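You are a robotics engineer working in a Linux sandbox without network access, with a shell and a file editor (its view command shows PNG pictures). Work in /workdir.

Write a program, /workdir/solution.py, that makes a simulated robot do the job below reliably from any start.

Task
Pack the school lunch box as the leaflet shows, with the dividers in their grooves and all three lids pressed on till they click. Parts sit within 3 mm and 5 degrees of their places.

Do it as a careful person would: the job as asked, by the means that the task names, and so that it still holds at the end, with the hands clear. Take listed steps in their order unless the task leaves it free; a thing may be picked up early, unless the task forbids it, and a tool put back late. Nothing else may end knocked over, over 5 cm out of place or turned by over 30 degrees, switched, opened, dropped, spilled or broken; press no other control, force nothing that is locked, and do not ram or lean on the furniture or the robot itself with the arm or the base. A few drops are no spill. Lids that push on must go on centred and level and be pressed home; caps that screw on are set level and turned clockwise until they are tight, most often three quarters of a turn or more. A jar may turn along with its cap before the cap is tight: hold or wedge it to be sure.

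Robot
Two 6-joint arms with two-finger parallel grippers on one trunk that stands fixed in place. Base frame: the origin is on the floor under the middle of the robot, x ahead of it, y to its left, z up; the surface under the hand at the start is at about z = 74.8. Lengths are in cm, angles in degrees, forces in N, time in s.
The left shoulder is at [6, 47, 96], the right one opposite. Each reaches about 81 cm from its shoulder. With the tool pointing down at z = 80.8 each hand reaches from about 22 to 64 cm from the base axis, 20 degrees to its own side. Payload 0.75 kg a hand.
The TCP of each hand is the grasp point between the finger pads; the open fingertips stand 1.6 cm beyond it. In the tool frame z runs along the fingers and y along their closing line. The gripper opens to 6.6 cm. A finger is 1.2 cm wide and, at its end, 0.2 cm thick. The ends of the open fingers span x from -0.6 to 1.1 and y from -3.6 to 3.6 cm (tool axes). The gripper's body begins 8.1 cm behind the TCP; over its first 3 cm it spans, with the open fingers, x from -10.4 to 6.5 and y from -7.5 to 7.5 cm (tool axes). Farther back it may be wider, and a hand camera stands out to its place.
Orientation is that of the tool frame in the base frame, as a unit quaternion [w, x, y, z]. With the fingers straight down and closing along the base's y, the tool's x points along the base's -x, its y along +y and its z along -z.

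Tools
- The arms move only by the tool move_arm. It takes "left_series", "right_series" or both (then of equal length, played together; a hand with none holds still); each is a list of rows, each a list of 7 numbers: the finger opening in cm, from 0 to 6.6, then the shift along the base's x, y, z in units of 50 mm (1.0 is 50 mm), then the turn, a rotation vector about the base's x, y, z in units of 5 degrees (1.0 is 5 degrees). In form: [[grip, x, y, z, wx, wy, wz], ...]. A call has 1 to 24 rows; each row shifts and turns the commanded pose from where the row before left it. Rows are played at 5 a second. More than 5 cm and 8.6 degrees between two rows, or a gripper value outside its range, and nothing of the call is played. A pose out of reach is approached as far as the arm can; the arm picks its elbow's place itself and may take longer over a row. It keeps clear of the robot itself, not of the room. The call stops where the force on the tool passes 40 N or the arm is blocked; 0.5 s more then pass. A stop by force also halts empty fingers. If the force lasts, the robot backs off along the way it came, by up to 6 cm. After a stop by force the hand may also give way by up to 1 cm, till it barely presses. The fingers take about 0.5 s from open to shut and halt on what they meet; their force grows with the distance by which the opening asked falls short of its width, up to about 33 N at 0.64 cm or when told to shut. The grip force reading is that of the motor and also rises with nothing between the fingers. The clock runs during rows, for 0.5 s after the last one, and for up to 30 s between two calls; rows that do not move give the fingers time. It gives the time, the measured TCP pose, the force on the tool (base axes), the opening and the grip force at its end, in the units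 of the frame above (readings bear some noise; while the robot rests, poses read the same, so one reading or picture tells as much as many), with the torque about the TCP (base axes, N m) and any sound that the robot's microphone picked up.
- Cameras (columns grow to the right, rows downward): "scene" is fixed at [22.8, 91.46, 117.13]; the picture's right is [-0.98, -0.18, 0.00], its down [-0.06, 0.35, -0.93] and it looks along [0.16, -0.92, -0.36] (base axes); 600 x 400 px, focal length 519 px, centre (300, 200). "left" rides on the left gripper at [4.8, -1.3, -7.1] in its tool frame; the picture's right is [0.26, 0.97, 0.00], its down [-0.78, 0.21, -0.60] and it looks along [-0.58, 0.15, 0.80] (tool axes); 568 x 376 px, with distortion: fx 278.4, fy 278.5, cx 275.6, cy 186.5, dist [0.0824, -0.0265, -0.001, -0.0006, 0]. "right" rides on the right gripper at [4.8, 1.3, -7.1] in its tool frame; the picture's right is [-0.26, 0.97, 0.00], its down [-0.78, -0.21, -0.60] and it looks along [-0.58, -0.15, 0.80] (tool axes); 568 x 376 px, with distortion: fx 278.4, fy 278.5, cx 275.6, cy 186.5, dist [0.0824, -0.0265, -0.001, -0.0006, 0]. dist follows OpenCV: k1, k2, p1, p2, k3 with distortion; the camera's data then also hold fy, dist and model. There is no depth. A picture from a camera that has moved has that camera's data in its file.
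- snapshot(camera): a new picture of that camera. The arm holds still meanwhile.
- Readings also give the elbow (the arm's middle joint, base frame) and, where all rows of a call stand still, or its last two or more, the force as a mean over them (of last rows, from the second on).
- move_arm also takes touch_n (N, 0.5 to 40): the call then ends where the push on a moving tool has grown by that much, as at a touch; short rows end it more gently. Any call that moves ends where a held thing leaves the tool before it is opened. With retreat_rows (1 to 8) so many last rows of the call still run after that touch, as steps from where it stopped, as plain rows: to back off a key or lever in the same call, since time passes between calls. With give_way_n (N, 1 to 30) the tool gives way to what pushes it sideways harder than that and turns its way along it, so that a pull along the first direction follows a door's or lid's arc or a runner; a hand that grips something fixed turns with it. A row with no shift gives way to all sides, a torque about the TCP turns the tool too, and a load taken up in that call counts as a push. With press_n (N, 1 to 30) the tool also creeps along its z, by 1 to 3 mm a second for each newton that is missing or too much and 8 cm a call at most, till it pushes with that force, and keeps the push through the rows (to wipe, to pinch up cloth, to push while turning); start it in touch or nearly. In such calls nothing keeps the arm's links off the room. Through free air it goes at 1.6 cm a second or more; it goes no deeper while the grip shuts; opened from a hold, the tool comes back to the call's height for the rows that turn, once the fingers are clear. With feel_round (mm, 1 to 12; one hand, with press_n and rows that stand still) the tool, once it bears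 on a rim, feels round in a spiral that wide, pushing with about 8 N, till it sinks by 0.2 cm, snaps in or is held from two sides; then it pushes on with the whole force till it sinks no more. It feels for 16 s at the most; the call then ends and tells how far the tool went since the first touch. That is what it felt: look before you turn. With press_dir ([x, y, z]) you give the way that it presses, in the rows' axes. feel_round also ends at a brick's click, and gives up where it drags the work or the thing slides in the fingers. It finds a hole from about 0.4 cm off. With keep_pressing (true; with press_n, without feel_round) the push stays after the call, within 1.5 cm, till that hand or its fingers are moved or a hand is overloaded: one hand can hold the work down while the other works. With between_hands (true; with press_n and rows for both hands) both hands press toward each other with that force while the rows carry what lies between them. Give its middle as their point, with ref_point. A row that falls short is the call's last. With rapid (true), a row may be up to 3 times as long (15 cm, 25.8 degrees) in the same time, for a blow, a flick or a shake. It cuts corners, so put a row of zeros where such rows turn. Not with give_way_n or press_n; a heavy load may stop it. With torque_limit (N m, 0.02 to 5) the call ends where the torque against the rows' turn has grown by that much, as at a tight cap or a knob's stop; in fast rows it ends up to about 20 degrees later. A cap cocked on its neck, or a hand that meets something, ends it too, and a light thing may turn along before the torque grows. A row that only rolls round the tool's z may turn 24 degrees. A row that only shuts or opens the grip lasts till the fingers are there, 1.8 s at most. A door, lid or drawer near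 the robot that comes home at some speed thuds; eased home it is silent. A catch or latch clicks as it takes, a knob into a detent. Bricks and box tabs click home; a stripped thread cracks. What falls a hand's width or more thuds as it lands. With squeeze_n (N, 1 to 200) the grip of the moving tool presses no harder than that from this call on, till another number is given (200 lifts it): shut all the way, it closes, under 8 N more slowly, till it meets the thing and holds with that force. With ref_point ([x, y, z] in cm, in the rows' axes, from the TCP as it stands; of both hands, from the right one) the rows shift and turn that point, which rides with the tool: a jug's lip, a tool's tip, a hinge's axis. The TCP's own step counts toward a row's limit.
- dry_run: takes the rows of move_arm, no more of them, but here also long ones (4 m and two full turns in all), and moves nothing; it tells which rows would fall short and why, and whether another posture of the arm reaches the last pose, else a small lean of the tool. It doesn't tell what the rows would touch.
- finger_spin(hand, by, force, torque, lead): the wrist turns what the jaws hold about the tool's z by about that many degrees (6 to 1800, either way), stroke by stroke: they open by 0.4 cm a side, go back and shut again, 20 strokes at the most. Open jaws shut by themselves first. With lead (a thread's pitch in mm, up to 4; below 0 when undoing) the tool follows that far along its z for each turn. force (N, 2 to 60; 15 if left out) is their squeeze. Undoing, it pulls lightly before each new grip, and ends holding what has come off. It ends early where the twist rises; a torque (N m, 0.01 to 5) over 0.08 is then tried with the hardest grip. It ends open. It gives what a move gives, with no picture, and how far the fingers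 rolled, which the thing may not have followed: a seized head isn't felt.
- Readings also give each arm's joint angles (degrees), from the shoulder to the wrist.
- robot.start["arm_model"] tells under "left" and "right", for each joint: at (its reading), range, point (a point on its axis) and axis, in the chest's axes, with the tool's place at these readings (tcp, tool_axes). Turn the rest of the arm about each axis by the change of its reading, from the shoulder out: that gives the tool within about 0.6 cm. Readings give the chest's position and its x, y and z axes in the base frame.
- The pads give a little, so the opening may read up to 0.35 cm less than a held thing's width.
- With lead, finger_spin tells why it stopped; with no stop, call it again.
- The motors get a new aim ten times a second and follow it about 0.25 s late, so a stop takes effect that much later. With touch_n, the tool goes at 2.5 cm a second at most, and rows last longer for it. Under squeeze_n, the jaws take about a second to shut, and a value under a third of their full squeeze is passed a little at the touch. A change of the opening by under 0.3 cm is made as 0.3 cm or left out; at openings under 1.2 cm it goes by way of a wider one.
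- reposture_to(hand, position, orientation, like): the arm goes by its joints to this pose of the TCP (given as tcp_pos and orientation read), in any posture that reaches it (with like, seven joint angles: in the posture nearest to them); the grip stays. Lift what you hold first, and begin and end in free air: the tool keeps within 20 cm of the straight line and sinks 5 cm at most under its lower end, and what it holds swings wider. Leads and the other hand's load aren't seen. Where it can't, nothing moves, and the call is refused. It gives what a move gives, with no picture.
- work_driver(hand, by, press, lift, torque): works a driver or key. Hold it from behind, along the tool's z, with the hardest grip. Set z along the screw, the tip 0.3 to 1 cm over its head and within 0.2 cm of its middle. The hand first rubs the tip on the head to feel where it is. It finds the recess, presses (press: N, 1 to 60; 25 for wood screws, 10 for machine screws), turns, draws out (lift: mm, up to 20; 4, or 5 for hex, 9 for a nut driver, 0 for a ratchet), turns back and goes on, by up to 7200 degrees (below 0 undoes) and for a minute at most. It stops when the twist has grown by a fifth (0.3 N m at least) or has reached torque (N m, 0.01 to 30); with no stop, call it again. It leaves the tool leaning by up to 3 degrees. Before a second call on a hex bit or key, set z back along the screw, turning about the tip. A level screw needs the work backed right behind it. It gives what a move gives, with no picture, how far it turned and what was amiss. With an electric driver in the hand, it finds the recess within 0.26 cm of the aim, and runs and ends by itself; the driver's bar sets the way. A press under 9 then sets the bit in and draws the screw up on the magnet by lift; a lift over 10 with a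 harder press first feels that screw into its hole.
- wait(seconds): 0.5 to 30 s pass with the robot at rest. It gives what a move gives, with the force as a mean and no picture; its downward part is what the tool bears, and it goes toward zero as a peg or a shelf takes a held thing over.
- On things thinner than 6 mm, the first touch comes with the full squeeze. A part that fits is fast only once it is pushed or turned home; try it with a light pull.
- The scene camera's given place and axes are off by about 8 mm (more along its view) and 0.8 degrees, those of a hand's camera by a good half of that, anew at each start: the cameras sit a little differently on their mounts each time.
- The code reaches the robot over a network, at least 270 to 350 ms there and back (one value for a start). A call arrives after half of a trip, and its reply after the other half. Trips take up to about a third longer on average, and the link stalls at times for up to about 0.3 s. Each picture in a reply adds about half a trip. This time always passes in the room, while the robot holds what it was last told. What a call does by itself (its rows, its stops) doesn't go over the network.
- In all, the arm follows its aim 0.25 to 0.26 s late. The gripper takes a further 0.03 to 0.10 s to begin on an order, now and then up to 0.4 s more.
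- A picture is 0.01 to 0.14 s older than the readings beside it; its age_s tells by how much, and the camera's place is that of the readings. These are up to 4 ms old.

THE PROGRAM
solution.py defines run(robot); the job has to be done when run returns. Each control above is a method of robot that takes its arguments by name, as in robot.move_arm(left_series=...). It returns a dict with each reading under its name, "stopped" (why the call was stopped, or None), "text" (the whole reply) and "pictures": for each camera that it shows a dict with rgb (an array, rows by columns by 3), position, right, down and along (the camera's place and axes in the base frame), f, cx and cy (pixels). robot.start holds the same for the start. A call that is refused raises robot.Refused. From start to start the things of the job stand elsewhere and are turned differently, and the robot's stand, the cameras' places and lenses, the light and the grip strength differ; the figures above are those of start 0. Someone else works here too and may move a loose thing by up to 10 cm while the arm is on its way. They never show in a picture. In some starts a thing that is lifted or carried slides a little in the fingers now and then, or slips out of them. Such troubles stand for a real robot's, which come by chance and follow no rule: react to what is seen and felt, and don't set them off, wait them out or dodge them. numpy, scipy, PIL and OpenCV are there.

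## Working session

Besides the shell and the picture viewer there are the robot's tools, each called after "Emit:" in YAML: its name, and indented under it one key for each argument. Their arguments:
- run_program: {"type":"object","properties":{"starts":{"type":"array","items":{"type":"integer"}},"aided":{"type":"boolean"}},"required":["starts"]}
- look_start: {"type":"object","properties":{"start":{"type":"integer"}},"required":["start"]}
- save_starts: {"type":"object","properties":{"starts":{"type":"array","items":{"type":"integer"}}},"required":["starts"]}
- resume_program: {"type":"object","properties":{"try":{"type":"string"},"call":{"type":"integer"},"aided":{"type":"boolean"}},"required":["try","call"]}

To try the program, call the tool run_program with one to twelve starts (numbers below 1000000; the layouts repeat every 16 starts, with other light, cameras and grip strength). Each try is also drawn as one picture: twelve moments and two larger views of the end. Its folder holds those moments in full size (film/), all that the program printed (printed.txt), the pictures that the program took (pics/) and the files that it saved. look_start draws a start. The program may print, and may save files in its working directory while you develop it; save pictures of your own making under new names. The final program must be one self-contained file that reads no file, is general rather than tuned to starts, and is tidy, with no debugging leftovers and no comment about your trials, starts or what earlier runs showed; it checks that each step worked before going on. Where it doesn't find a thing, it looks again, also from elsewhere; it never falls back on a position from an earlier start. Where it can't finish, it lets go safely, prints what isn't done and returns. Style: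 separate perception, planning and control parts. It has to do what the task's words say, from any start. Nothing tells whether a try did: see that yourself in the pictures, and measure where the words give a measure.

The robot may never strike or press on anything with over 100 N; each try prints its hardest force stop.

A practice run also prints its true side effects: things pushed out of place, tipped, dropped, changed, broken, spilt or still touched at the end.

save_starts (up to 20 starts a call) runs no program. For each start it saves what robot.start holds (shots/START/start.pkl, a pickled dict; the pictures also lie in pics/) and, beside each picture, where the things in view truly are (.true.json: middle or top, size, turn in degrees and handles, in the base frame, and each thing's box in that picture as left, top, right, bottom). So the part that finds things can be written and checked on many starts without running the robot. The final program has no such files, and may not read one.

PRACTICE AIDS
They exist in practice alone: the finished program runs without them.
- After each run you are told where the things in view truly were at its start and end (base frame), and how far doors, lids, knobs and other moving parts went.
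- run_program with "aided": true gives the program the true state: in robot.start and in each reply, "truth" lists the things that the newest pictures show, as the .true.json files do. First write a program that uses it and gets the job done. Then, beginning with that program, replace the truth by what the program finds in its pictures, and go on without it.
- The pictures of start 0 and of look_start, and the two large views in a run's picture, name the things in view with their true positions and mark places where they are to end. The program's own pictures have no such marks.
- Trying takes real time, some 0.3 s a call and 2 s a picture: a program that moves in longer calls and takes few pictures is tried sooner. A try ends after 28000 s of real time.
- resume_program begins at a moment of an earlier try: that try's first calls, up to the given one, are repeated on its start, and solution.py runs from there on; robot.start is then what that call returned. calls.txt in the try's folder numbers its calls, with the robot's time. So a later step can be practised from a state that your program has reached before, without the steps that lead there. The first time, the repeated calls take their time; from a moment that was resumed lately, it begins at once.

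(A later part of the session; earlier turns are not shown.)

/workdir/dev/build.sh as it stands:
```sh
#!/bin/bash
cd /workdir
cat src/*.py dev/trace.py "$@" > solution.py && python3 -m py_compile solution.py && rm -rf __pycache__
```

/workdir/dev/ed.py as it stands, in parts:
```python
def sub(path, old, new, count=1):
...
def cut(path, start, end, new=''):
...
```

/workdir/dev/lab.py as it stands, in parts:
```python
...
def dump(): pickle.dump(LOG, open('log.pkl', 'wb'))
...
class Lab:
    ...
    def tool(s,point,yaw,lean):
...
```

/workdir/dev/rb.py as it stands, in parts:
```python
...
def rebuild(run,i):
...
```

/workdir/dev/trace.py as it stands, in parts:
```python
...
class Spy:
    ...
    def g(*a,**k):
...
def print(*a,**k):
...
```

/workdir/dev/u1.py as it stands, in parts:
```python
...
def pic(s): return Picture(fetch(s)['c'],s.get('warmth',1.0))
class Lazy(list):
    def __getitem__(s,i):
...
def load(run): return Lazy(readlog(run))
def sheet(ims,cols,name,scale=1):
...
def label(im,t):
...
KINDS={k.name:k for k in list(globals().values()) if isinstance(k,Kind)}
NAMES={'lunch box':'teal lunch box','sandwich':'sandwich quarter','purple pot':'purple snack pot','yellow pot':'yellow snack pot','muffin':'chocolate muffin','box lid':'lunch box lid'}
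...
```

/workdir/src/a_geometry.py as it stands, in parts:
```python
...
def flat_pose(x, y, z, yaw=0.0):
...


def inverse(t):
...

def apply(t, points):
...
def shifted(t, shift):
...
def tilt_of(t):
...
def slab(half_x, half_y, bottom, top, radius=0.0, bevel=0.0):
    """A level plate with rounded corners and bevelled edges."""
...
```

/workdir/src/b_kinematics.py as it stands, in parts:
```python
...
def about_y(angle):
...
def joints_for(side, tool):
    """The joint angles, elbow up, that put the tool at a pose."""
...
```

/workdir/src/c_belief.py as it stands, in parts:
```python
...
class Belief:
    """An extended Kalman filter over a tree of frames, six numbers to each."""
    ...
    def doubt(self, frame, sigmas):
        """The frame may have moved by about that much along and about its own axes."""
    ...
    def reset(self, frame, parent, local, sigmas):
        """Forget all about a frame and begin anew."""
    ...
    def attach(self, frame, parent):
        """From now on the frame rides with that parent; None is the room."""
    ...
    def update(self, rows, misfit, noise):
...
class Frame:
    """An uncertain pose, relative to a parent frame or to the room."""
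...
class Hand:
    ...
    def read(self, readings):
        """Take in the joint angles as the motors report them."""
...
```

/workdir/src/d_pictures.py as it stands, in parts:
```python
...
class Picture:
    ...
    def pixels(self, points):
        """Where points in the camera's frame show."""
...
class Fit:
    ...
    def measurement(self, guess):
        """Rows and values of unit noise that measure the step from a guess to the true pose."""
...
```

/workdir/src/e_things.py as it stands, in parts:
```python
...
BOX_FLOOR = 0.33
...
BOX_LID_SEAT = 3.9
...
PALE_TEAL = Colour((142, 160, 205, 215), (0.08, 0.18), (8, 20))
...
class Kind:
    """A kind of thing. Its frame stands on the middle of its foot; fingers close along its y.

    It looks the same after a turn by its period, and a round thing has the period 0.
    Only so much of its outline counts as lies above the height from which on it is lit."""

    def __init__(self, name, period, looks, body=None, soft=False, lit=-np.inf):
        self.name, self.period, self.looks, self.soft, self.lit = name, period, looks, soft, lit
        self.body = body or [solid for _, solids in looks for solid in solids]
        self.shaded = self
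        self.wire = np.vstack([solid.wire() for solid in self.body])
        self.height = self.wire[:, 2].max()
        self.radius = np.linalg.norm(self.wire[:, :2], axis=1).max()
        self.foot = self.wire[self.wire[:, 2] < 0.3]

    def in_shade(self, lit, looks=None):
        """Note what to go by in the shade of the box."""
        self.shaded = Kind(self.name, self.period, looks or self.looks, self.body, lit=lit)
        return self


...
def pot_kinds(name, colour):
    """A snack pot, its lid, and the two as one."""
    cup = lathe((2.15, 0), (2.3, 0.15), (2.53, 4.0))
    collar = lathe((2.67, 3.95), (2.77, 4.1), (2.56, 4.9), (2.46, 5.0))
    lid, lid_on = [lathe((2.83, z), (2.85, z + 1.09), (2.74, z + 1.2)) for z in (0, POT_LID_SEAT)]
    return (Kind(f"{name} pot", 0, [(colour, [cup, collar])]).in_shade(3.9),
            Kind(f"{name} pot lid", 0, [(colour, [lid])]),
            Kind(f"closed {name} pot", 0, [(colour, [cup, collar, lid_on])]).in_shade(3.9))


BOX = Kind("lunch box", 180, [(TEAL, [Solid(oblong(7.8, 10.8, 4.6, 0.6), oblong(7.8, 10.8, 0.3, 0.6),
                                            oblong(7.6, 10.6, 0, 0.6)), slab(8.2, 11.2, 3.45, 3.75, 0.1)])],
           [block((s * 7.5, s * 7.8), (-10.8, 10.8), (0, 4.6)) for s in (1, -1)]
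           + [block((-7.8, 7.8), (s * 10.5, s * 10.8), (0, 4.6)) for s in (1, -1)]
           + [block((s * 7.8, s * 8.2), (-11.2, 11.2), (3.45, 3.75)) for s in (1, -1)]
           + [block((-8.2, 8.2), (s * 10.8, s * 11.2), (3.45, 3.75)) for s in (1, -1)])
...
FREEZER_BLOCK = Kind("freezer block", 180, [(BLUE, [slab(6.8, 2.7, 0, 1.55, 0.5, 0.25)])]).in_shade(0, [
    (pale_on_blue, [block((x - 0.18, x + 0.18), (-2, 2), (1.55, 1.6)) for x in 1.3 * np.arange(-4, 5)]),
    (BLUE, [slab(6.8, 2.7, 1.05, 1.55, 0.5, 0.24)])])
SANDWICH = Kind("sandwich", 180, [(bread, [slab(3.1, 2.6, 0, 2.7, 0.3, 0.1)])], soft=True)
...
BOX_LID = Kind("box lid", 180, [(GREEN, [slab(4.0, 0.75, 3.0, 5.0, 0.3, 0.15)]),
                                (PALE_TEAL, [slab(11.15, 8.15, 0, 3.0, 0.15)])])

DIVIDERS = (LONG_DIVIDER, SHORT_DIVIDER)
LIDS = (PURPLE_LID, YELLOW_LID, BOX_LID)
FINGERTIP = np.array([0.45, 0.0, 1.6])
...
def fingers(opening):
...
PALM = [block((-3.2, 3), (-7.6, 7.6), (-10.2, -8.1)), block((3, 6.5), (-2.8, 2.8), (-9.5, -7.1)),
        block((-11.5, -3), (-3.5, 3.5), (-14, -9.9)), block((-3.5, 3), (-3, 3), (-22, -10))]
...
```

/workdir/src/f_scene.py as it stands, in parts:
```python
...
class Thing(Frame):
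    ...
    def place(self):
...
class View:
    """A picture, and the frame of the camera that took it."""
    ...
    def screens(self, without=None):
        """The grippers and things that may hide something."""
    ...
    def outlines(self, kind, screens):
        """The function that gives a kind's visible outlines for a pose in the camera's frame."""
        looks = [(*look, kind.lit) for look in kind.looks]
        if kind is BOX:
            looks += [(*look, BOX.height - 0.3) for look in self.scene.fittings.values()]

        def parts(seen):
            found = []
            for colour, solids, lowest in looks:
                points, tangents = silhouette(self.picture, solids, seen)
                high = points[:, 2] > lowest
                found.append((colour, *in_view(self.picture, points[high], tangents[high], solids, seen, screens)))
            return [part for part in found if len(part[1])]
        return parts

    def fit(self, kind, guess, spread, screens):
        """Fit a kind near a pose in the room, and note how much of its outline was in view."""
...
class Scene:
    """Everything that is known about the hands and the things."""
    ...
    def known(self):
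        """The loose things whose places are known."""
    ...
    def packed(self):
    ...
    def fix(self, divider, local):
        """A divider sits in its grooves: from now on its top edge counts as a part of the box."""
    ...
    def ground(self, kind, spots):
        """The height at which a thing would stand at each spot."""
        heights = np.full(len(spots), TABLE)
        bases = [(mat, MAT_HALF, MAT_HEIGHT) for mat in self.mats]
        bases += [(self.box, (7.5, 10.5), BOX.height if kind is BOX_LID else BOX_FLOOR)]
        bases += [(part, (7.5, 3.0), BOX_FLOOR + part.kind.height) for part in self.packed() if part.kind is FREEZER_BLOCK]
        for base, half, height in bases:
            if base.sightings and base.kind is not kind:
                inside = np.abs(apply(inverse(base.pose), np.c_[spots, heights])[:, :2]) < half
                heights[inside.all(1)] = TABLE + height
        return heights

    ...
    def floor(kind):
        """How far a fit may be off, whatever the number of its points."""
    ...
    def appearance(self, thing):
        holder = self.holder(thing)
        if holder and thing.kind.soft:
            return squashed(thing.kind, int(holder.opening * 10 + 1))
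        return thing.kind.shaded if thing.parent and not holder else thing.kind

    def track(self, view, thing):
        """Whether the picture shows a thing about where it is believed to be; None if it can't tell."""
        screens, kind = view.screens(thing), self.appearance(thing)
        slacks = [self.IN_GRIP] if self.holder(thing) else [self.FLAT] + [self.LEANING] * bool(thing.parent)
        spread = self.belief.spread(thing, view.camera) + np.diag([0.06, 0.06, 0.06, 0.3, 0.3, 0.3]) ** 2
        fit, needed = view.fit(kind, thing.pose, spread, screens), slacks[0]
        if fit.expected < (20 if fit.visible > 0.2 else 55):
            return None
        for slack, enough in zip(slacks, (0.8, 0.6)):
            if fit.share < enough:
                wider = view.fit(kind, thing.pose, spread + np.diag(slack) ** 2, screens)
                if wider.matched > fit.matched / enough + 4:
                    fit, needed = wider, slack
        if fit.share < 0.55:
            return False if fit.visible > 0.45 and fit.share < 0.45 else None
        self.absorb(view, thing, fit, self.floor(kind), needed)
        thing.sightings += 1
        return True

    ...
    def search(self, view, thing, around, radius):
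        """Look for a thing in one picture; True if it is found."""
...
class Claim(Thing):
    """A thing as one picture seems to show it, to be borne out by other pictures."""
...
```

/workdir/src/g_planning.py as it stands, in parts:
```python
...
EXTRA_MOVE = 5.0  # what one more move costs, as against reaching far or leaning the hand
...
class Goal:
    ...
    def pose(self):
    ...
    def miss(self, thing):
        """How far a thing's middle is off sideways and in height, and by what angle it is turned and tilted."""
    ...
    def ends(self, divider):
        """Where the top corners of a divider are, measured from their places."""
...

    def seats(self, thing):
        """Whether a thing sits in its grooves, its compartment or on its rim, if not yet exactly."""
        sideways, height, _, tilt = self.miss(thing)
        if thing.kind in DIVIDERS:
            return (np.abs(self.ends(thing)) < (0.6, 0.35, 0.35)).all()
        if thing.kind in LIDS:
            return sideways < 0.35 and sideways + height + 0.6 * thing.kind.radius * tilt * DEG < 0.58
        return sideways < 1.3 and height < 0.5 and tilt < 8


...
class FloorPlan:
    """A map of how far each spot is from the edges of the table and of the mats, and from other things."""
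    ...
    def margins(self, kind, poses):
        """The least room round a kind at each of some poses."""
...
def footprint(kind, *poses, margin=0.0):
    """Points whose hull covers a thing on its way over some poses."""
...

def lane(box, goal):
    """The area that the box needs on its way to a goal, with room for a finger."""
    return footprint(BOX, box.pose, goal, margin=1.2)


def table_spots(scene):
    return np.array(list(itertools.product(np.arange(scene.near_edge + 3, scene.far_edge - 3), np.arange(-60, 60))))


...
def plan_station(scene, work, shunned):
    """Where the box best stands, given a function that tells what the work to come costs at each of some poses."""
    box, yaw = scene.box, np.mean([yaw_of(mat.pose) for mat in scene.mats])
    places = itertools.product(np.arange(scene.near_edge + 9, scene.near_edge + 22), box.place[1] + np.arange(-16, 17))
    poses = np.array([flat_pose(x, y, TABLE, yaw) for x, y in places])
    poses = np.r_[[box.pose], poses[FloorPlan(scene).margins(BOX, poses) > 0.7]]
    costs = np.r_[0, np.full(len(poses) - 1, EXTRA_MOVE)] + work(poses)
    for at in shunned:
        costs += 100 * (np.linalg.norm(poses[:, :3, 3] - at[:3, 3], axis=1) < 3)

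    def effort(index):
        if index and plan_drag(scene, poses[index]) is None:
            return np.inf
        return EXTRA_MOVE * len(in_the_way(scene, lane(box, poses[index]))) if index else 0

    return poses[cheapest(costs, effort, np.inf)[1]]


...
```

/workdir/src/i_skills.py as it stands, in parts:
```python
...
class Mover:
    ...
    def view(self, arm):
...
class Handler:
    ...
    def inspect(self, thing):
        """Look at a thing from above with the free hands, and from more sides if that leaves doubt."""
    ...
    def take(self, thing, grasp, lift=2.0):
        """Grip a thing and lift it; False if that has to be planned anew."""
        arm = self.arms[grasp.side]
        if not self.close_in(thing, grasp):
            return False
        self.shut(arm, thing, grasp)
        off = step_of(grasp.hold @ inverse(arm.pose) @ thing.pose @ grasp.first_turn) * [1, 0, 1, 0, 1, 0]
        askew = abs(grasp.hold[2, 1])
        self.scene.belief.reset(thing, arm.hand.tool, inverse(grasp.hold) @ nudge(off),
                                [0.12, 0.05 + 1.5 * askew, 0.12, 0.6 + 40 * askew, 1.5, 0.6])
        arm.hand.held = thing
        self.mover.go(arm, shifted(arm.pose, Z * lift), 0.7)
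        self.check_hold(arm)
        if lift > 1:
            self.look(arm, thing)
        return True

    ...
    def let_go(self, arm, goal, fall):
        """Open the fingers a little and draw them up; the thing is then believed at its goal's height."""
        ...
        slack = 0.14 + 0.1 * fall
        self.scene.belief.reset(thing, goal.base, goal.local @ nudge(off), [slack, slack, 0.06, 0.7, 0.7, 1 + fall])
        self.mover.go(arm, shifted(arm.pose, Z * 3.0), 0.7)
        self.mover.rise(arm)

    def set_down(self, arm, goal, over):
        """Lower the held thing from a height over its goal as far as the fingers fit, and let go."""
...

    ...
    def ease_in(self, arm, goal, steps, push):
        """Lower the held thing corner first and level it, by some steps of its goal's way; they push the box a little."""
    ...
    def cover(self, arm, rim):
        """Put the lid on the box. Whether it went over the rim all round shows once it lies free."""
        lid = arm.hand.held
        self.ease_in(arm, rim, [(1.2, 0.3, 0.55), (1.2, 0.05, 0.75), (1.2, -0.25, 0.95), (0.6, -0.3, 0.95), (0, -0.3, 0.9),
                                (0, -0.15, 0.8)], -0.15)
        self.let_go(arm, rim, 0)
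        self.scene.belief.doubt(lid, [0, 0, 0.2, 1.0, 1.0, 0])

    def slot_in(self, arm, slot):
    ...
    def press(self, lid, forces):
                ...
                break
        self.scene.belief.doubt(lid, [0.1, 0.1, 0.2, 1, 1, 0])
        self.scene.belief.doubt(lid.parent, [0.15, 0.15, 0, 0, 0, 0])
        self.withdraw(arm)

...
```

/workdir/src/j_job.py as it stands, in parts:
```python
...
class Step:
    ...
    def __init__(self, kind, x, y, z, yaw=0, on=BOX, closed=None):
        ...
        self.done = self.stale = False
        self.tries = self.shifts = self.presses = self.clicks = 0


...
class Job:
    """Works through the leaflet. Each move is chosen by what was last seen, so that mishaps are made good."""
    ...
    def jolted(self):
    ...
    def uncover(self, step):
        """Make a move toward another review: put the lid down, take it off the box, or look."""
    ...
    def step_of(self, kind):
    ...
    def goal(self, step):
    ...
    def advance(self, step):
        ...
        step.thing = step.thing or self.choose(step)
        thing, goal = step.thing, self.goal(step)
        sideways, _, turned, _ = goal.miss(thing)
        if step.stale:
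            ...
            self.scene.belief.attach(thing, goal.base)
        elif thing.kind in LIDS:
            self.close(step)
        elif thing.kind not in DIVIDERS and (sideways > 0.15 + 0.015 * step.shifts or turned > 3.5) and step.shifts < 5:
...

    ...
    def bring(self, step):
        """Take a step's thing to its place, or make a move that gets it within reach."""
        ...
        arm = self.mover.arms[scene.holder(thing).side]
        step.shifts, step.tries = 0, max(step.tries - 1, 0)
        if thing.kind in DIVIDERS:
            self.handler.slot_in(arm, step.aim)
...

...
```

View /workdir/tmp/a.png

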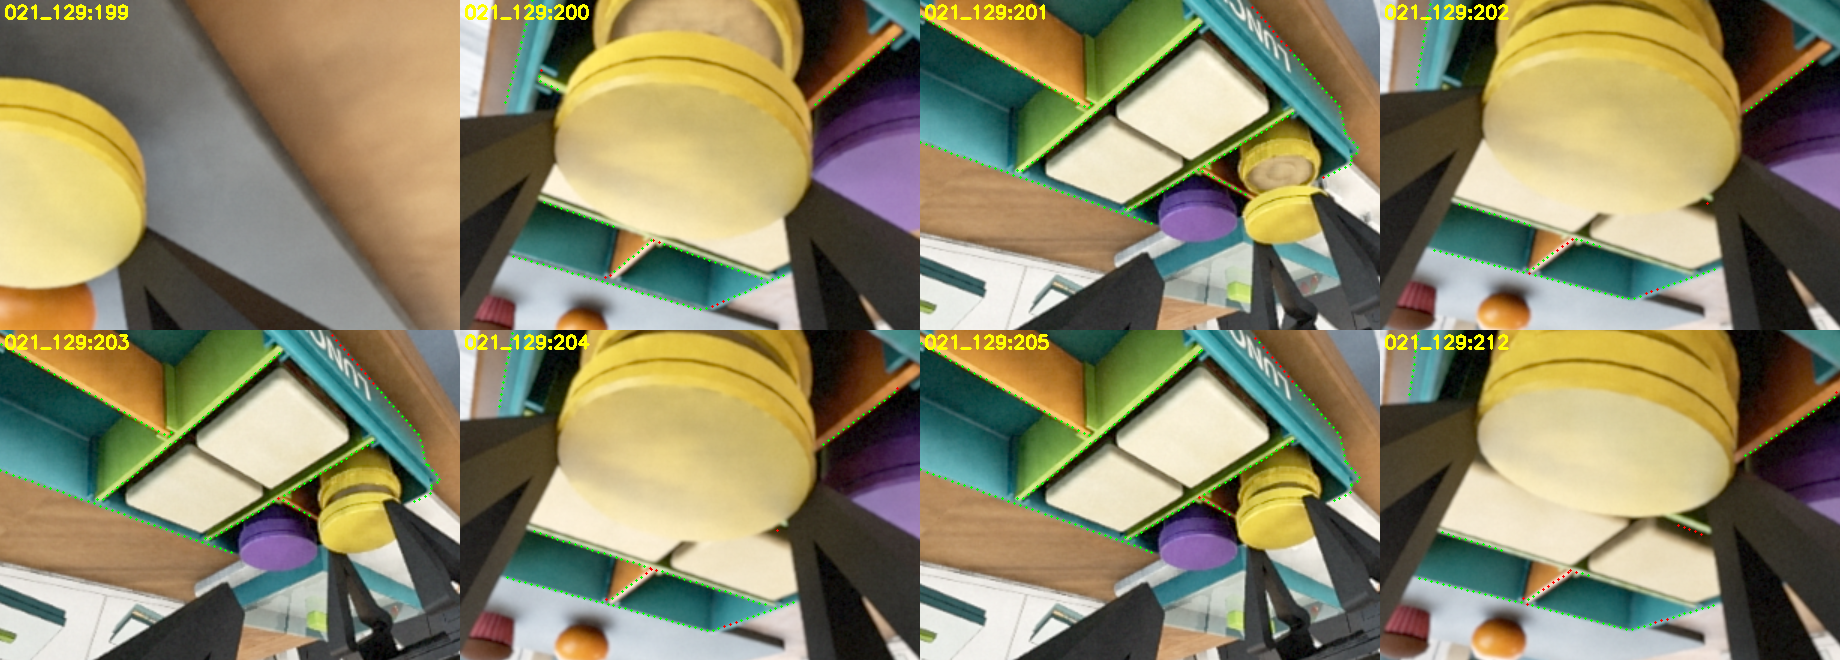

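```bash
cd /workdir && cat > dev/y6.py <<'E'
exec(open('/workdir/dev/rb.py').read())
rows=[]
for d in sorted(glob.glob(f'/workdir/runs/{sys.argv[1]}*')):
    run=d[14:]; L=load(run); job=Job(R); raw=lambda i:list.__getitem__(L,i); n=min(len(L),420)
    tr=np.array([raw(i)['truth']['teal lunch box'][0]['centre'][:2] for i in range(n)]); es=np.array([raw(i)['things'][0][1][:2,3] for i in range(n)])
    for i in range(24,n-1):
        s=L[i]; sc=Scene([st.kind for st in job.steps])
        for t,(nm,P,k) in zip(sc.things,s['things']): t.kind,t.local,t.sightings=KINDS[nm],P,k
        B=sc.box.pose
        if np.linalg.norm(sc.parts[-1].place[:2]-B[:2,3])<5 or np.abs(tr[i]-tr[i-1]).max()>2: continue
        for t in sc.parts:
            if t.sightings and (np.abs(apply(inverse(B),t.place)[:2])<(8,11)).all() and t.place[2]<77.2:
                t.parent,t.local=sc.box,inverse(B)@t.local
                if t.kind in DIVIDERS and t.local[2,3]<.5: sc.fix(t,t.local)
        p=pic(s); cam=Frame(Belief(),None,s['cam'],np.zeros(6)); v=View(sc,p,cam)
        v.grippers=[(inverse(T)@s['cam'],fingers(o)+PALM*(k!=s['side'])) for k,(T,o) in s['tools'].items()]
        scr=v.screens(sc.box); f=v.fit(BOX,B,np.diag([.12,.12,.11,.36,.36,.36])**2,scr)
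        if f.expected>=(20 if f.visible>.2 else 55) and f.share<.8:
            w=v.fit(BOX,B,np.diag(np.hypot([.12,.12,.11,.36,.36,.36],sc.FLAT))**2,scr)
            off=np.median((es-tr)[max(i-12,0):i+12],0); err=lambda g:np.linalg.norm((cam.pose@g.pose)[:2,3]-tr[i]-off)
            rows.append((run,i,s['tools'][s['side']][1],f.matched,f.expected,w.matched,w.expected,w.visible,np.linalg.norm(es[i]-tr[i]-off),err(f),err(w),np.linalg.norm(tr[i]-tr[i-1])))
        s['c']['rgb']=None
    pickle.dump(rows,open(f'/workdir/tmp/jumps{sys.argv[1]}.pkl','wb'))
E
(timeout 570 python3 dev/y6.py 021 > tmp/o1.txt 2>&1 &); timeout 570 python3 dev/y6.py 020 > tmp/o2.txt 2>&1; sleep 3; cat tmp/o1.txt tmp/o2.txt; python3 - <<'E'
import pickle,numpy as np
R=sum([pickle.load(open(f'/workdir/tmp/jumps{k}.pkl','rb')) for k in ('020','021')],[])
print(len(R),len({r[0] for r in R}))
for r in R:
    run,i,o,fm,fe,wm,we,vis,e0,ef,ew,mv=r
    if wm>fm/.85+4 and wm/we>.55: print(run[:3],run[9:],i,'o%.1f'%o,f'{fm}/{fe}={fm/fe:.2f} {wm}/{we}={wm/we:.2f} v{vis:.2f} before {e0:.2f} n {ef:.2f} w {ew:.2f} mv {mv:.1f}','ACC' if wm>fm/.8+4 else '', 'BAD' if ew>ef+.12 else 'good' if ew<ef-.12 else '')
E
```

```text
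323 20
020 101 152 o6.6 81/139=0.58 101/131=0.77 v0.80 before 0.00 n 0.06 w 0.06 mv 0.0  
020 104 80 o0.2 1/65=0.02 54/55=0.98 v0.56 before 0.63 n 0.63 w 0.17 mv 0.0 ACC good
020 104 131 o4.6 158/209=0.76 212/219=0.97 v0.57 before 0.74 n 0.37 w 0.04 mv 0.0 ACC good
020 104 182 o0.0 75/101=0.74 97/104=0.93 v0.05 before 0.00 n 0.02 w 0.27 mv 0.0  BAD
020 104 194 o5.5 77/119=0.65 97/116=0.84 v0.88 before 0.00 n 0.02 w 0.83 mv 0.0  BAD
020 106 169 o5.3 43/57=0.75 72/73=0.99 v0.13 before 0.74 n 0.75 w 0.10 mv 0.0 ACC good
020 106 173 o5.3 44/58=0.76 71/73=0.97 v0.13 before 0.71 n 0.71 w 0.01 mv 0.0 ACC good
020 106 192 o6.6 171/280=0.61 222/225=0.99 v0.86 before 0.73 n 0.60 w 0.24 mv 0.0 ACC good
020 106 271 o5.5 34/77=0.44 75/85=0.88 v0.20 before 0.83 n 0.92 w 0.02 mv 0.0 ACC good
020 106 273 o5.5 19/67=0.28 75/84=0.89 v0.19 before 0.89 n 0.93 w 0.15 mv 0.0 ACC good
020 106 274 o6.6 127/261=0.49 212/223=0.95 v1.13 before 0.89 n 0.77 w 0.12 mv 0.0 ACC good
020 107 56 o2.4 25/60=0.42 50/59=0.85 v0.33 before 0.04 n 0.05 w 0.11 mv 0.0 ACC 
020 107 72 o0.2 106/151=0.70 133/155=0.86 v0.36 before 0.08 n 0.24 w 0.31 mv 0.1  
020 108 296 o5.2 74/125=0.59 92/125=0.74 v0.35 before 0.00 n 0.01 w 0.69 mv 0.0  BAD
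020 108 298 o5.2 70/127=0.55 87/129=0.67 v0.36 before 0.00 n 0.03 w 0.78 mv 0.0  BAD
020 108 302 o5.2 71/125=0.57 89/129=0.69 v0.36 before 0.00 n 0.27 w 0.79 mv 0.0  BAD
020 111 25 o6.6 76/155=0.49 122/144=0.85 v0.65 before 0.37 n 0.13 w 0.20 mv 0.0 ACC 
020 111 26 o6.6 44/80=0.55 63/80=0.79 v0.80 before 0.10 n 0.07 w 0.70 mv 0.0 ACC BAD
020 111 29 o6.6 41/98=0.42 58/99=0.59 v0.51 before 0.04 n 0.16 w 0.41 mv 0.0 ACC BAD
020 111 35 o6.6 20/101=0.20 79/95=0.83 v0.66 before 0.81 n 0.79 w 0.17 mv 0.0 ACC good
020 111 52 o2.4 5/34=0.15 23/32=0.72 v0.28 before 0.07 n 0.09 w 0.51 mv 0.0 ACC BAD
020 111 88 o6.6 167/215=0.78 208/213=0.98 v0.87 before 0.10 n 0.06 w 0.10 mv 0.0  
020 111 186 o6.6 21/66=0.32 37/65=0.57 v0.51 before 0.02 n 0.09 w 0.65 mv 0.0 ACC BAD
020 120 149 o6.6 118/163=0.72 150/187=0.80 v0.95 before 0.04 n 0.04 w 0.47 mv 0.0  BAD
020 99 195 o4.7 173/243=0.71 247/259=0.95 v0.66 before 0.49 n 0.39 w 0.08 mv 0.5 ACC good
020 99 196 o6.6 181/241=0.75 222/241=0.92 v1.18 before 0.48 n 0.20 w 0.10 mv 0.0  
021 129 202 o5.5 114/169=0.67 147/182=0.81 v0.54 before 0.00 n 0.07 w 0.29 mv 0.0 ACC BAD
021 130 26 o3.0 46/72=0.64 73/73=1.00 v0.04 before 0.05 n 0.38 w 0.66 mv 0.0 ACC BAD
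021 130 46 o0.2 62/82=0.76 79/88=0.90 v0.09 before 0.06 n 0.06 w 0.59 mv 0.0  BAD
021 131 75 o0.2 41/72=0.57 65/72=0.90 v0.76 before 0.02 n 0.03 w 0.16 mv 0.0 ACC BAD
021 131 77 o0.2 43/73=0.59 63/74=0.85 v0.77 before 0.01 n 0.06 w 0.15 mv 0.0 ACC 
021 134 46 o0.2 86/111=0.77 106/112=0.95 v0.16 before 0.17 n 0.09 w 0.11 mv 0.4  
021 136 39 o2.4 18/29=0.62 27/30=0.90 v0.28 before 0.05 n 0.05 w 0.30 mv 0.0 ACC BAD
021 136 117 o6.5 132/173=0.76 160/174=0.92 v0.84 before 0.03 n 0.02 w 0.03 mv 0.0  
021 140 197 o5.4 75/103=0.73 98/112=0.88 v0.09 before 0.11 n 0.09 w 0.37 mv 0.0 ACC BAD
```

```bash
cd /workdir && cat > dev/y7.py <<'E'
exec(open('/workdir/dev/rb.py').read())
import collections
rows=collections.defaultdict(list); ims=[]
for d in sorted(sum([glob.glob(f'/workdir/runs/{a}*') for a in sys.argv[1:]],[])):
    run=d[14:]; L=load(run); raw=lambda i:list.__getitem__(L,i); ls=open(d+'/notes.txt').read().split('\n'); last=0
    for l in ls:
        if re.search('LETGO \w+ pot lid',l) or 'push' in l: last=int(l.split()[0])
        if 'heard: snap' in l: snap=int(l.split()[0])
        m=re.search(r'INSPECT (\w+ pot lid) true \[(.*?)\] foot \S+ y\S+ t(\d+)',l)
        if not m: continue
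        call=int(l.split()[0]); idx=[i for i in range(len(L)) if last<raw(i)['call']<=call and raw(i)['tools'][raw(i)['side']][1]>6]
        tr=np.array(m[2].split(),float); tt=int(m[3]); K0=KINDS[m[1]]
        if not idx or abs(tr[1]-7.1)>2 or 'snap' in dir() and last-3<snap<=call: continue
        out=[]; cache={i:rebuild(run,i)[1] for i in idx}
        for name,K in {'full':K0,'top':Kind('l',0,K0.looks,K0.body,lit=.5)}.items():
            c=None; sh=[]
            for i in idx:
                sc=cache[i]; s=L[i]; p=pic(s); lid=next(t for t in sc.parts if t.kind is K0)
                cam=Frame(Belief(),None,s['cam'],np.zeros(6)); v=View(sc,p,cam)
                v.grippers=[(inverse(T)@s['cam'],fingers(o)+PALM*(k!=s['side'])) for k,(T,o) in s['tools'].items()]
                if c is None: B=sc.box.pose; c=Claim(K,flat_pose(*lid.place[:2],B[2,3]+4.9,0),np.array([.25,.25,.15,5,5,.1]))
                blur=np.diag([.08,.08,.06,.3,.3,.3])**2
                f=v.fit(K,c.pose,c.belief.covariance+blur,v.screens(lid)); sh.append(f'{f.matched}/{f.expected}')
                if f.share>.55:
                    r,val=f.measurement(inverse(cam.pose)@c.pose); c.belief.update(r,val,np.eye(len(val))+r@(blur+np.diag(np.square(Scene.floor(K))))@r.T)
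                if tt>3 and name=='full':
                    k=4; im=cv2.resize((255*(p.rgb/255)**.9).astype(np.uint8),None,fx=k,fy=k,interpolation=cv2.INTER_CUBIC)
                    for colour,pts,px,nm in v.outlines(K,v.screens(lid))(f.pose):
                        for x in px: cv2.circle(im,tuple(((x+.5)*k).astype(int).tolist()),1,(255,0,0),-1)
                    cc=np.clip((p.pixels(apply(f.pose,np.array([[0,0,0.]])))[0]*k).astype(int)-(200,200),0,(568*k-400,376*k-400))
                    ims.append(label(im[cc[1]:cc[1]+400,cc[0]:cc[0]+400],f'{run[9:]} {i} t{tt}'))
            P=inverse(B)@c.pose; mid=apply(P,Z*.6); rows[name].append((tt,tilt_of(P),mid[2]))
            out.append(f'{name} z{mid[2]:.2f} t{tilt_of(P):.1f} sd{np.sqrt(np.diag(c.belief.covariance)[3:5]).round(1)} {" ".join(sh)} |')
        for i in idx: raw(i)['c']['rgb']=None
        if tt>1 or max(r[-1][1] for r in rows.values())>4: print(run[:3],run[9:],call,m[1][0],tr[2],tt,'|',*out,flush=True)
for k,r in rows.items():
    r=np.array(r); g=r[r[:,0]<2]
    print(k,len(g),'z %.2f sd %.2f'%(g[:,2].mean(),g[:,2].std()),'tilt %.2f 90%% %.2f max %.2f'%(g[:,1].mean(),np.percentile(g[:,1],90),g[:,1].max()))
if ims: sheet(ims[:8],4,'a'+sys.argv[1])
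E
(timeout 560 python3 -W ignore dev/y7.py 021 > tmp/o1.txt 2>&1 &); timeout 560 python3 -W ignore dev/y7.py 020 019 > tmp/o2.txt 2>&1; sleep 5; cat tmp/o1.txt tmp/o2.txt | sed 's/  */ /g'
```

```text
021 129 436 y 5.7 10 | full z5.50 t4.6 sd[2.7 2.9] 28/30 25/27 | top z5.55 t3.6 sd[3.3 3.4] 28/30 16/16 |
021 129 453 y 5.7 9 | full z5.47 t4.6 sd[2.4 2.8] 29/29 24/24 | top z5.48 t4.3 sd[3. 3.2] 29/29 16/16 |
021 130 472 p 5.5 0 | full z5.51 t4.7 sd[1.9 1.9] 47/49 32/34 | top z5.54 t0.2 sd[2.4 2.7] 30/30 21/21 |
021 130 530 y 5.5 0 | full z5.54 t4.1 sd[1.8 2. ] 38/39 38/40 | top z5.56 t1.4 sd[2.5 2.6] 30/30 26/26 |
021 134 433 y 5.7 11 | full z5.62 t6.6 sd[2.9 2.9] 30/30 29/31 | top z5.62 t6.4 sd[2.9 2.7] 30/30 26/26 |
021 143 348 p 5.7 6 | full z5.64 t3.3 sd[2.2 2.2] 38/41 28/41 | top z5.63 t3.0 sd[2.6 2.8] 28/29 24/25 |
full 16 z 5.53 sd 0.04 tilt 2.77 90% 3.83 max 4.74
top 16 z 5.55 sd 0.04 tilt 1.13 90% 1.61 max 1.78
019 76 541 y 5.5 0 | full z5.45 t4.6 sd[2.3 2.2] 46/46 21/23 | top z5.46 t1.9 sd[2.5 2.9] 31/31 17/17 |
019 95 451 p 5.5 0 | full z5.57 t4.4 sd[2. 2.] 46/49 32/37 | top z5.59 t1.5 sd[2.7 2.7] 29/30 24/25 |
020 106 517 y 5.6 11 | full z5.55 t9.2 sd[1.7 1.8] 41/44 39/40 | top z5.56 t5.6 sd[2.8 2.8] 30/30 24/25 |
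020 111 381 p 5.5 0 | full z5.55 t4.9 sd[1.9 2.2] 36/40 39/41 | top z5.56 t1.2 sd[2.6 2.8] 25/29 24/25 |
full 38 z 5.52 sd 0.03 tilt 2.77 90% 3.91 max 4.86
top 38 z 5.53 sd 0.04 tilt 1.04 90% 1.78 max 2.01
```

```bash
cd /workdir && cat > tmp/e1.py <<'E'
exec(open('/workdir/dev/ed.py').read())
sub('e_','''    Only so much of its outline counts as lies above the height from which on it is lit."""

    def __init__(self, name, period, looks, body=None, soft=False, lit=-np.inf):
        self.name, self.period, self.looks, self.soft, self.lit = name, period, looks, soft, lit
        self.body = body or [solid for _, solids in looks for solid in solids]
        self.shaded = self
''','''    Its outline counts only above some lowest height."""

    def __init__(self, name, period, looks, body=None, soft=False, lowest=-np.inf):
        self.name, self.period, self.looks, self.soft, self.lowest = name, period, looks, soft, lowest
        self.body = body or [solid for _, solids in looks for solid in solids]
        self.packed = self
''')
sub('e_','''    def in_shade(self, lit, looks=None):
        """Note what to go by in the shade of the box."""
        self.shaded = Kind(self.name, self.period, looks or self.looks, self.body, lit=lit)
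''','''    def once_packed(self, lowest, looks=None):
        """Note what to go by in the box, where low edges lie in shade or against their own colour."""
        self.packed = Kind(self.name, self.period, looks or self.looks, self.body, lowest=lowest)
''')
sub('e_','.in_shade(','.once_packed(',9)
sub('e_','''[(colour, [lid])]),''','''[(colour, [lid])]).once_packed(0.5),''')
sub('e_','''(PALE_TEAL, [slab(11.15, 8.15, 0, 3.0, 0.15)])])''','''(PALE_TEAL, [slab(11.15, 8.15, 0, 3.0, 0.15)])]).once_packed(2.0)''')
sub('f_','kind.lit)','kind.lowest)')
sub('f_','thing.kind.shaded','thing.kind.packed')
sub('f_','''        bases += [(self.box, (7.5, 10.5), BOX.height if kind is BOX_LID else BOX_FLOOR)]
        bases += [(part, (7.5, 3.0), BOX_FLOOR + part.kind.height) for part in self.packed() if part.kind is FREEZER_BLOCK]
''','''        bases += [(self.box, (7.5, 10.5), BOX_LID_SEAT + 0.2 if kind is BOX_LID else BOX_FLOOR)]
        bases += [(part, (7.5, 3.0), BOX_FLOOR + part.kind.height) for part in self.packed()
                  if part.kind is FREEZER_BLOCK and kind is not BOX_LID]
''')
cut('f_','    def track(self, view, thing):','        if fit.share < 0.55:','''    def chances(self, thing):
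        """Where else a thing may be and within what slack, to be tried if less than some share of its outline fits."""
        holder = self.holder(thing)
        if not holder:
            return [(thing.pose, self.FLAT, 0.8)] + [(thing.pose, self.LEANING, 0.6)] * bool(thing.parent)
        swings = [pose(FINGERTIP, about_y(angle)) @ pose(-FINGERTIP) for angle in (12, -12, 24, -24, 36, -36)]
        return [(thing.pose, self.IN_GRIP, 0.8)] + [(holder.tool.pose @ swing @ thing.local, self.IN_GRIP, 0.6)
                                                    for swing in swings]

    def track(self, view, thing):
        """Whether the picture shows a thing about where it is believed to be; None if it can't tell.

        That the box has moved, or a held thing has swung round, is only believed if it fits far better."""
        screens, kind, chances = view.screens(thing), self.appearance(thing), self.chances(thing)
        spread = self.belief.spread(thing, view.camera) + np.diag([0.06, 0.06, 0.06, 0.3, 0.3, 0.3]) ** 2
        fit, needed = view.fit(kind, thing.pose, spread, screens), chances[0][1]
        if fit.expected < (20 if fit.visible > 0.2 else 55):
            return None
        for guess, slack, enough in chances:
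            if fit.share < enough:
                wider = view.fit(kind, guess, spread + np.diag(slack) ** 2, screens)
                leap = np.abs(step_of(inverse(thing.pose) @ guess))
                least = 0.7 + 0.3 * fit.share if thing is self.box or leap.max() > 1 else 0
                if wider.matched > fit.matched / enough + 4 and wider.share > least:
                    fit, needed = wider, slack + leap
''')
cut('g_','    def seats(self, thing):','        return sideways < 1.3','''    def seats(self, thing, leniency):
        """Whether a thing sits in its grooves or its compartment, if not yet exactly, or a lid level on its rim."""
        sideways, height, _, tilt = self.miss(thing)
        if thing.kind in DIVIDERS:
            return (np.abs(self.ends(thing)) < (0.6, 0.35, 0.35)).all()
        if thing.kind in LIDS:
            return sideways < 0.65 and height < 0.38 and tilt < leniency * (1.0 if thing.kind is BOX_LID else 2.6)
''')
cut('g_','def lane(box, goal):','def table_spots','''def lane(box, goal):
    """The area that the box needs on its way to a goal, with room for a finger there. What it stands next to, it may leave behind."""
    way = goal[:3, 3] - box.place
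    started = shifted(box.pose, way * 1.5 / max(np.linalg.norm(way), 1.5))
    return np.vstack([footprint(BOX, started, margin=0.6), footprint(BOX, goal, margin=1.2)])


''')
sub('g_','''    for at in shunned:
''','''    for thing in [thing for thing in scene.known() if thing.kind in (SANDWICH, FREEZER_BLOCK) and not thing.parent]:
        room = FloorPlan(scene, [footprint(thing.kind, thing.pose)], False).margins(BOX, poses)
        costs += np.interp(room, [1.0, 1.2, 3.0], [0, EXTRA_MOVE, 0])
    for at in shunned:
''')
sub('g_','''    """Where the box best stands, given a function that tells what the work to come costs at each of some poses."""
''','''    """Where the box best stands, given a function that tells what the work to come costs at each of some poses.

    It should leave room for the fingers beside things that can be gripped only one way."""
''')
sub('i_','''        askew = abs(grasp.hold[2, 1])
''','''        askew = abs(grasp.hold[2, 1])
        if thing.kind in LIDS and thing.parent:
            self.scene.belief.doubt(thing.parent, [0.3, 0.3, 0, 0, 0, 0])
''')
sub('i_','''0.06, 0.7, 0.7, 1 + fall])
''','''0.06, 0.7, 0.7, 1 + fall])
        if thing.kind in LIDS and goal.base:
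            self.unsettle(thing)
''')
sub('i_','''    def set_down(self, arm, goal, over):''','''    def unsettle(self, lid):
        """A lid that was let go or pressed may ride on its rim, and may have pushed what it lies on."""
        tilt = 14 / lid.kind.radius
        self.scene.belief.doubt(lid, [0.1, 0.1, 0.17, tilt, tilt, 0])
        self.scene.belief.doubt(lid.parent, [0.15, 0.15, 0, 0, 0, 0])

    def set_down(self, arm, goal, over):''')
sub('i_','''        lid = arm.hand.held
        self.ease_in(arm, rim''','''        self.ease_in(arm, rim''')
sub('i_','''        self.scene.belief.doubt(lid, [0, 0, 0.2, 1.0, 1.0, 0])
''','')
sub('i_','''        self.scene.belief.doubt(lid, [0.1, 0.1, 0.2, 1, 1, 0])
        self.scene.belief.doubt(lid.parent, [0.15, 0.15, 0, 0, 0, 0])
''','''        self.unsettle(lid)
''')
sub('j_','self.tries = self.shifts = self.presses = self.clicks = 0','self.tries = self.settings = self.shifts = self.presses = self.clicks = 0')
cut('j_','''        thing, goal = step.thing, self.goal(step)
        sideways, _, turned, _ = goal.miss(thing)''','''        elif thing.kind in LIDS:
            self.close''','''        thing, goal, held = step.thing, self.goal(step), self.scene.holder(step.thing)
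        sideways, height, turned, _ = goal.miss(thing)
        if step.stale:
            step.stale = False
            self.handler.inspect(thing)
        elif thing.kind is BOX_LID and self.jolted():
            self.uncover(step)
        elif not held and thing.parent is not goal.base and sideways < 1.3 and height < 1:
            self.scene.belief.attach(thing, goal.base)
            step.stale = True
        elif held or not goal.seats(thing, 0.8 + 0.2 * max(step.settings, 1)):
            self.bring(step)
''')
sub('j_','''        step.shifts, step.tries = 0, max(step.tries - 1, 0)
''','''        step.settings, step.shifts, step.tries = step.settings + 1, 0, max(step.tries - 1, 0)
''')
E
python3 tmp/e1.py && bash dev/build.sh && grep -n "shaded\|\.lit\b\|lit=" src/*.py dev/*.py | cut -c1-120; head -c 600 dev/an.py
cat > dev/y8.py <<'E'
exec(open('/workdir/dev/rb.py').read())
# replay of tracking a held thing over some pictures
run=sys.argv[1]; idx=list(map(int,sys.argv[2:])); job,sc,L=rebuild(run,idx[0]); s=L[idx[0]]
side=[k for k,(T,o) in s['tools'].items() if o<6][0]; hand=sc.hands[side]
t=min(sc.parts,key=lambda t:np.linalg.norm(t.place-s['tools'][side][0][:3,3])); hand.held=t
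sc.belief.covariance*=.002
sc.belief.reset(t,hand.tool,inverse(s['tools'][side][0])@t.pose,[.1,.05,.1,.5,1,.5])
for i in idx:
    s=L[i]; p=pic(s)
    for k,(T,o) in s['tools'].items(): sc.hands[k].flange.readings=joints_for(k,T); sc.hands[k].opening=o
    cam=Frame(sc.belief,None,s['cam'],np.array([.08,.08,.08,.2,.2,.2])); v=View(sc,p,cam)
    v.grippers=[(inverse(T)@s['cam'],fingers(o)+PALM*(k!=s['side'])) for k,(T,o) in s['tools'].items()]
    r=sc.track(v,t); P=inverse(sc.box.pose)@t.pose
    tr=min(s['truth'][NAMES.get(t.kind.name,t.kind.name)],key=lambda x:np.linalg.norm(np.array(x['centre'])-t.middle)); b=s['truth']['teal lunch box'][0]
    print(i,s['side'],t.kind.name,r,apply(P,Z*t.kind.height/2).round(2),round(tilt_of(P),1),'true',apply(inverse(flat_pose(*b['centre'][:2],74.8,b['yaw']+90)),tr['centre']).round(1),tr['tilt'])
E
python3 dev/y8.py 021_start133 40 41 42 43 44 45
```

```text
dev/sh2.py:52:def var(k,lit): c=copy.copy(k); c.lit=lit; return c
dev/x8.py:30:                    h=v.fit(t.kind.shaded,cam.pose@f.pose@t.local,np.diag([.2,.2,.06,.5,.5,1])**2,v.screens
dev/y2.py:3:V={'now':BOX_LID,'top':Kind('l',180,BOX_LID.looks,BOX_LID.body,lit=2.0),'top1':Kind('l',180,BOX_LID.looks,BO
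dev/y7.py:15:        for name,K in {'full':K0,'top':Kind('l',0,K0.looks,K0.body,lit=.5)}.items():
import sys,os,pickle; sys.path.insert(0,'/workdir/dev')
for f in sorted(os.listdir('/workdir/src')):
    if f.endswith('.py'): exec(compile(open(f'/workdir/src/{f}').read(),f,'exec'))
from mont import mont, snaps
np.set_printoptions(precision=2,suppress=True,linewidth=180)
def rect(s,o,u,v,w,h,res=40,frame=np.eye(4)):
    p=Picture(s['c']); U,V=np.meshgrid((np.arange(w*res)+.5)/res-w/2,(np.arange(h*res)+.5)/res-h/2)
    P=np.asarray(o)+U[...,None]*np.asarray(u)+V[...,None]*np.asarray(v)
    m=p.pixels(apply(inverse(s['cam'])@frame,P)).astype(np.float32)
    return cv2.remap(s['c']['rgb'],m[...40 left long divider True [-0.11 -3.7  10.7 ] 9.0 true [-0.9 -3.8  9.4] 18
41 right long divider True [-0.7  -3.64  9.56] 17.1 true [-0.9 -3.8  9.4] 18
42 left long divider True [-0.58 -3.62  6.24] 17.3 true [-0.7 -3.8  6.1] 18
43 right long divider True [-0.61 -3.61  6.21] 17.3 true [-0.7 -3.8  6.2] 18
44 left long divider True [ 0.23 -4.21  4.68] 10.9 true [-0.2 -3.9  4.5] 17
45 right long divider True [ 0.03 -4.17  4.53] 16.5 true [-0.2 -3.9  4.5] 17
```

```bash
cd /workdir; ls; ls src dev runs | head -120; wc -l src/*.py solution.py; cat dev/build.sh
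```

```text
backup
dev
notes.txt
pics
runs
shots
solution.py
src
src_old
start0
tmp
truths.txt
view
dev:
a10.py
a6.py
a7.py
a8.py
a9.py
an.py
b1.py
b2.py
b3.py
b4.py
b5.py
b6.py
b7.py
b8.py
base0.py
build.sh
c1.py
c2.py
c3.py
c4.py
cam.py
core1.py
ed.py
fin.py
fit0.py
jolt.py
kin0.py
lab.py
m1.py
mont.py
nt.sh
rb.py
sh1.py
sh2.py
st.py
stub.py
sum.sh
t1.py
t10.py
t11.py
t12.py
t13.py
t2.py
t3.py
t4.py
t5.py
t6.py
t7.py
t8.py
t9.py
trace.py
u1.py
u2.py
u3.py
v1.py
w1.py
w2.py
w3.py
wb.py
wb2.py
x1.py
x2.py
x3.py
x4.py
x5.py
x6.py
x7.py
x8.py
y1.py
y2.py
y3.py
y4.py
y5.py
y6.py
y7.py
y8.py

runs:
002_start1
003_start0
004_start1
005_start0
006_start0
006_start4
006_start9
007_start14
007_start4
007_start6
008_start5
009_start21
009_start5
010_start5
011_start0
011_start1
011_start10
011_start12
011_start13
011_start15
011_start2
011_start9
012_start1
012_start10
012_start13
013_start13
014_start1
014_start10
014_start13
015_start1
015_start10
016_start32
016_start33
016_start34
016_start35
016_start36
016_start37
016_start38
016_start39
016_start40
016_start41
   168 src/a_geometry.py
   121 src/b_kinematics.py
   151 src/c_belief.py
   215 src/d_pictures.py
   140 src/e_things.py
   459 src/f_scene.py
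   579 src/g_planning.py
   156 src/h_control.py
   486 src/i_skills.py
   335 src/j_job.py
  2944 solution.py
  5754 total
#!/bin/bash
cd /workdir
cat src/*.py dev/trace.py "$@" > solution.py && python3 -m py_compile solution.py && rm -rf __pycache__
```

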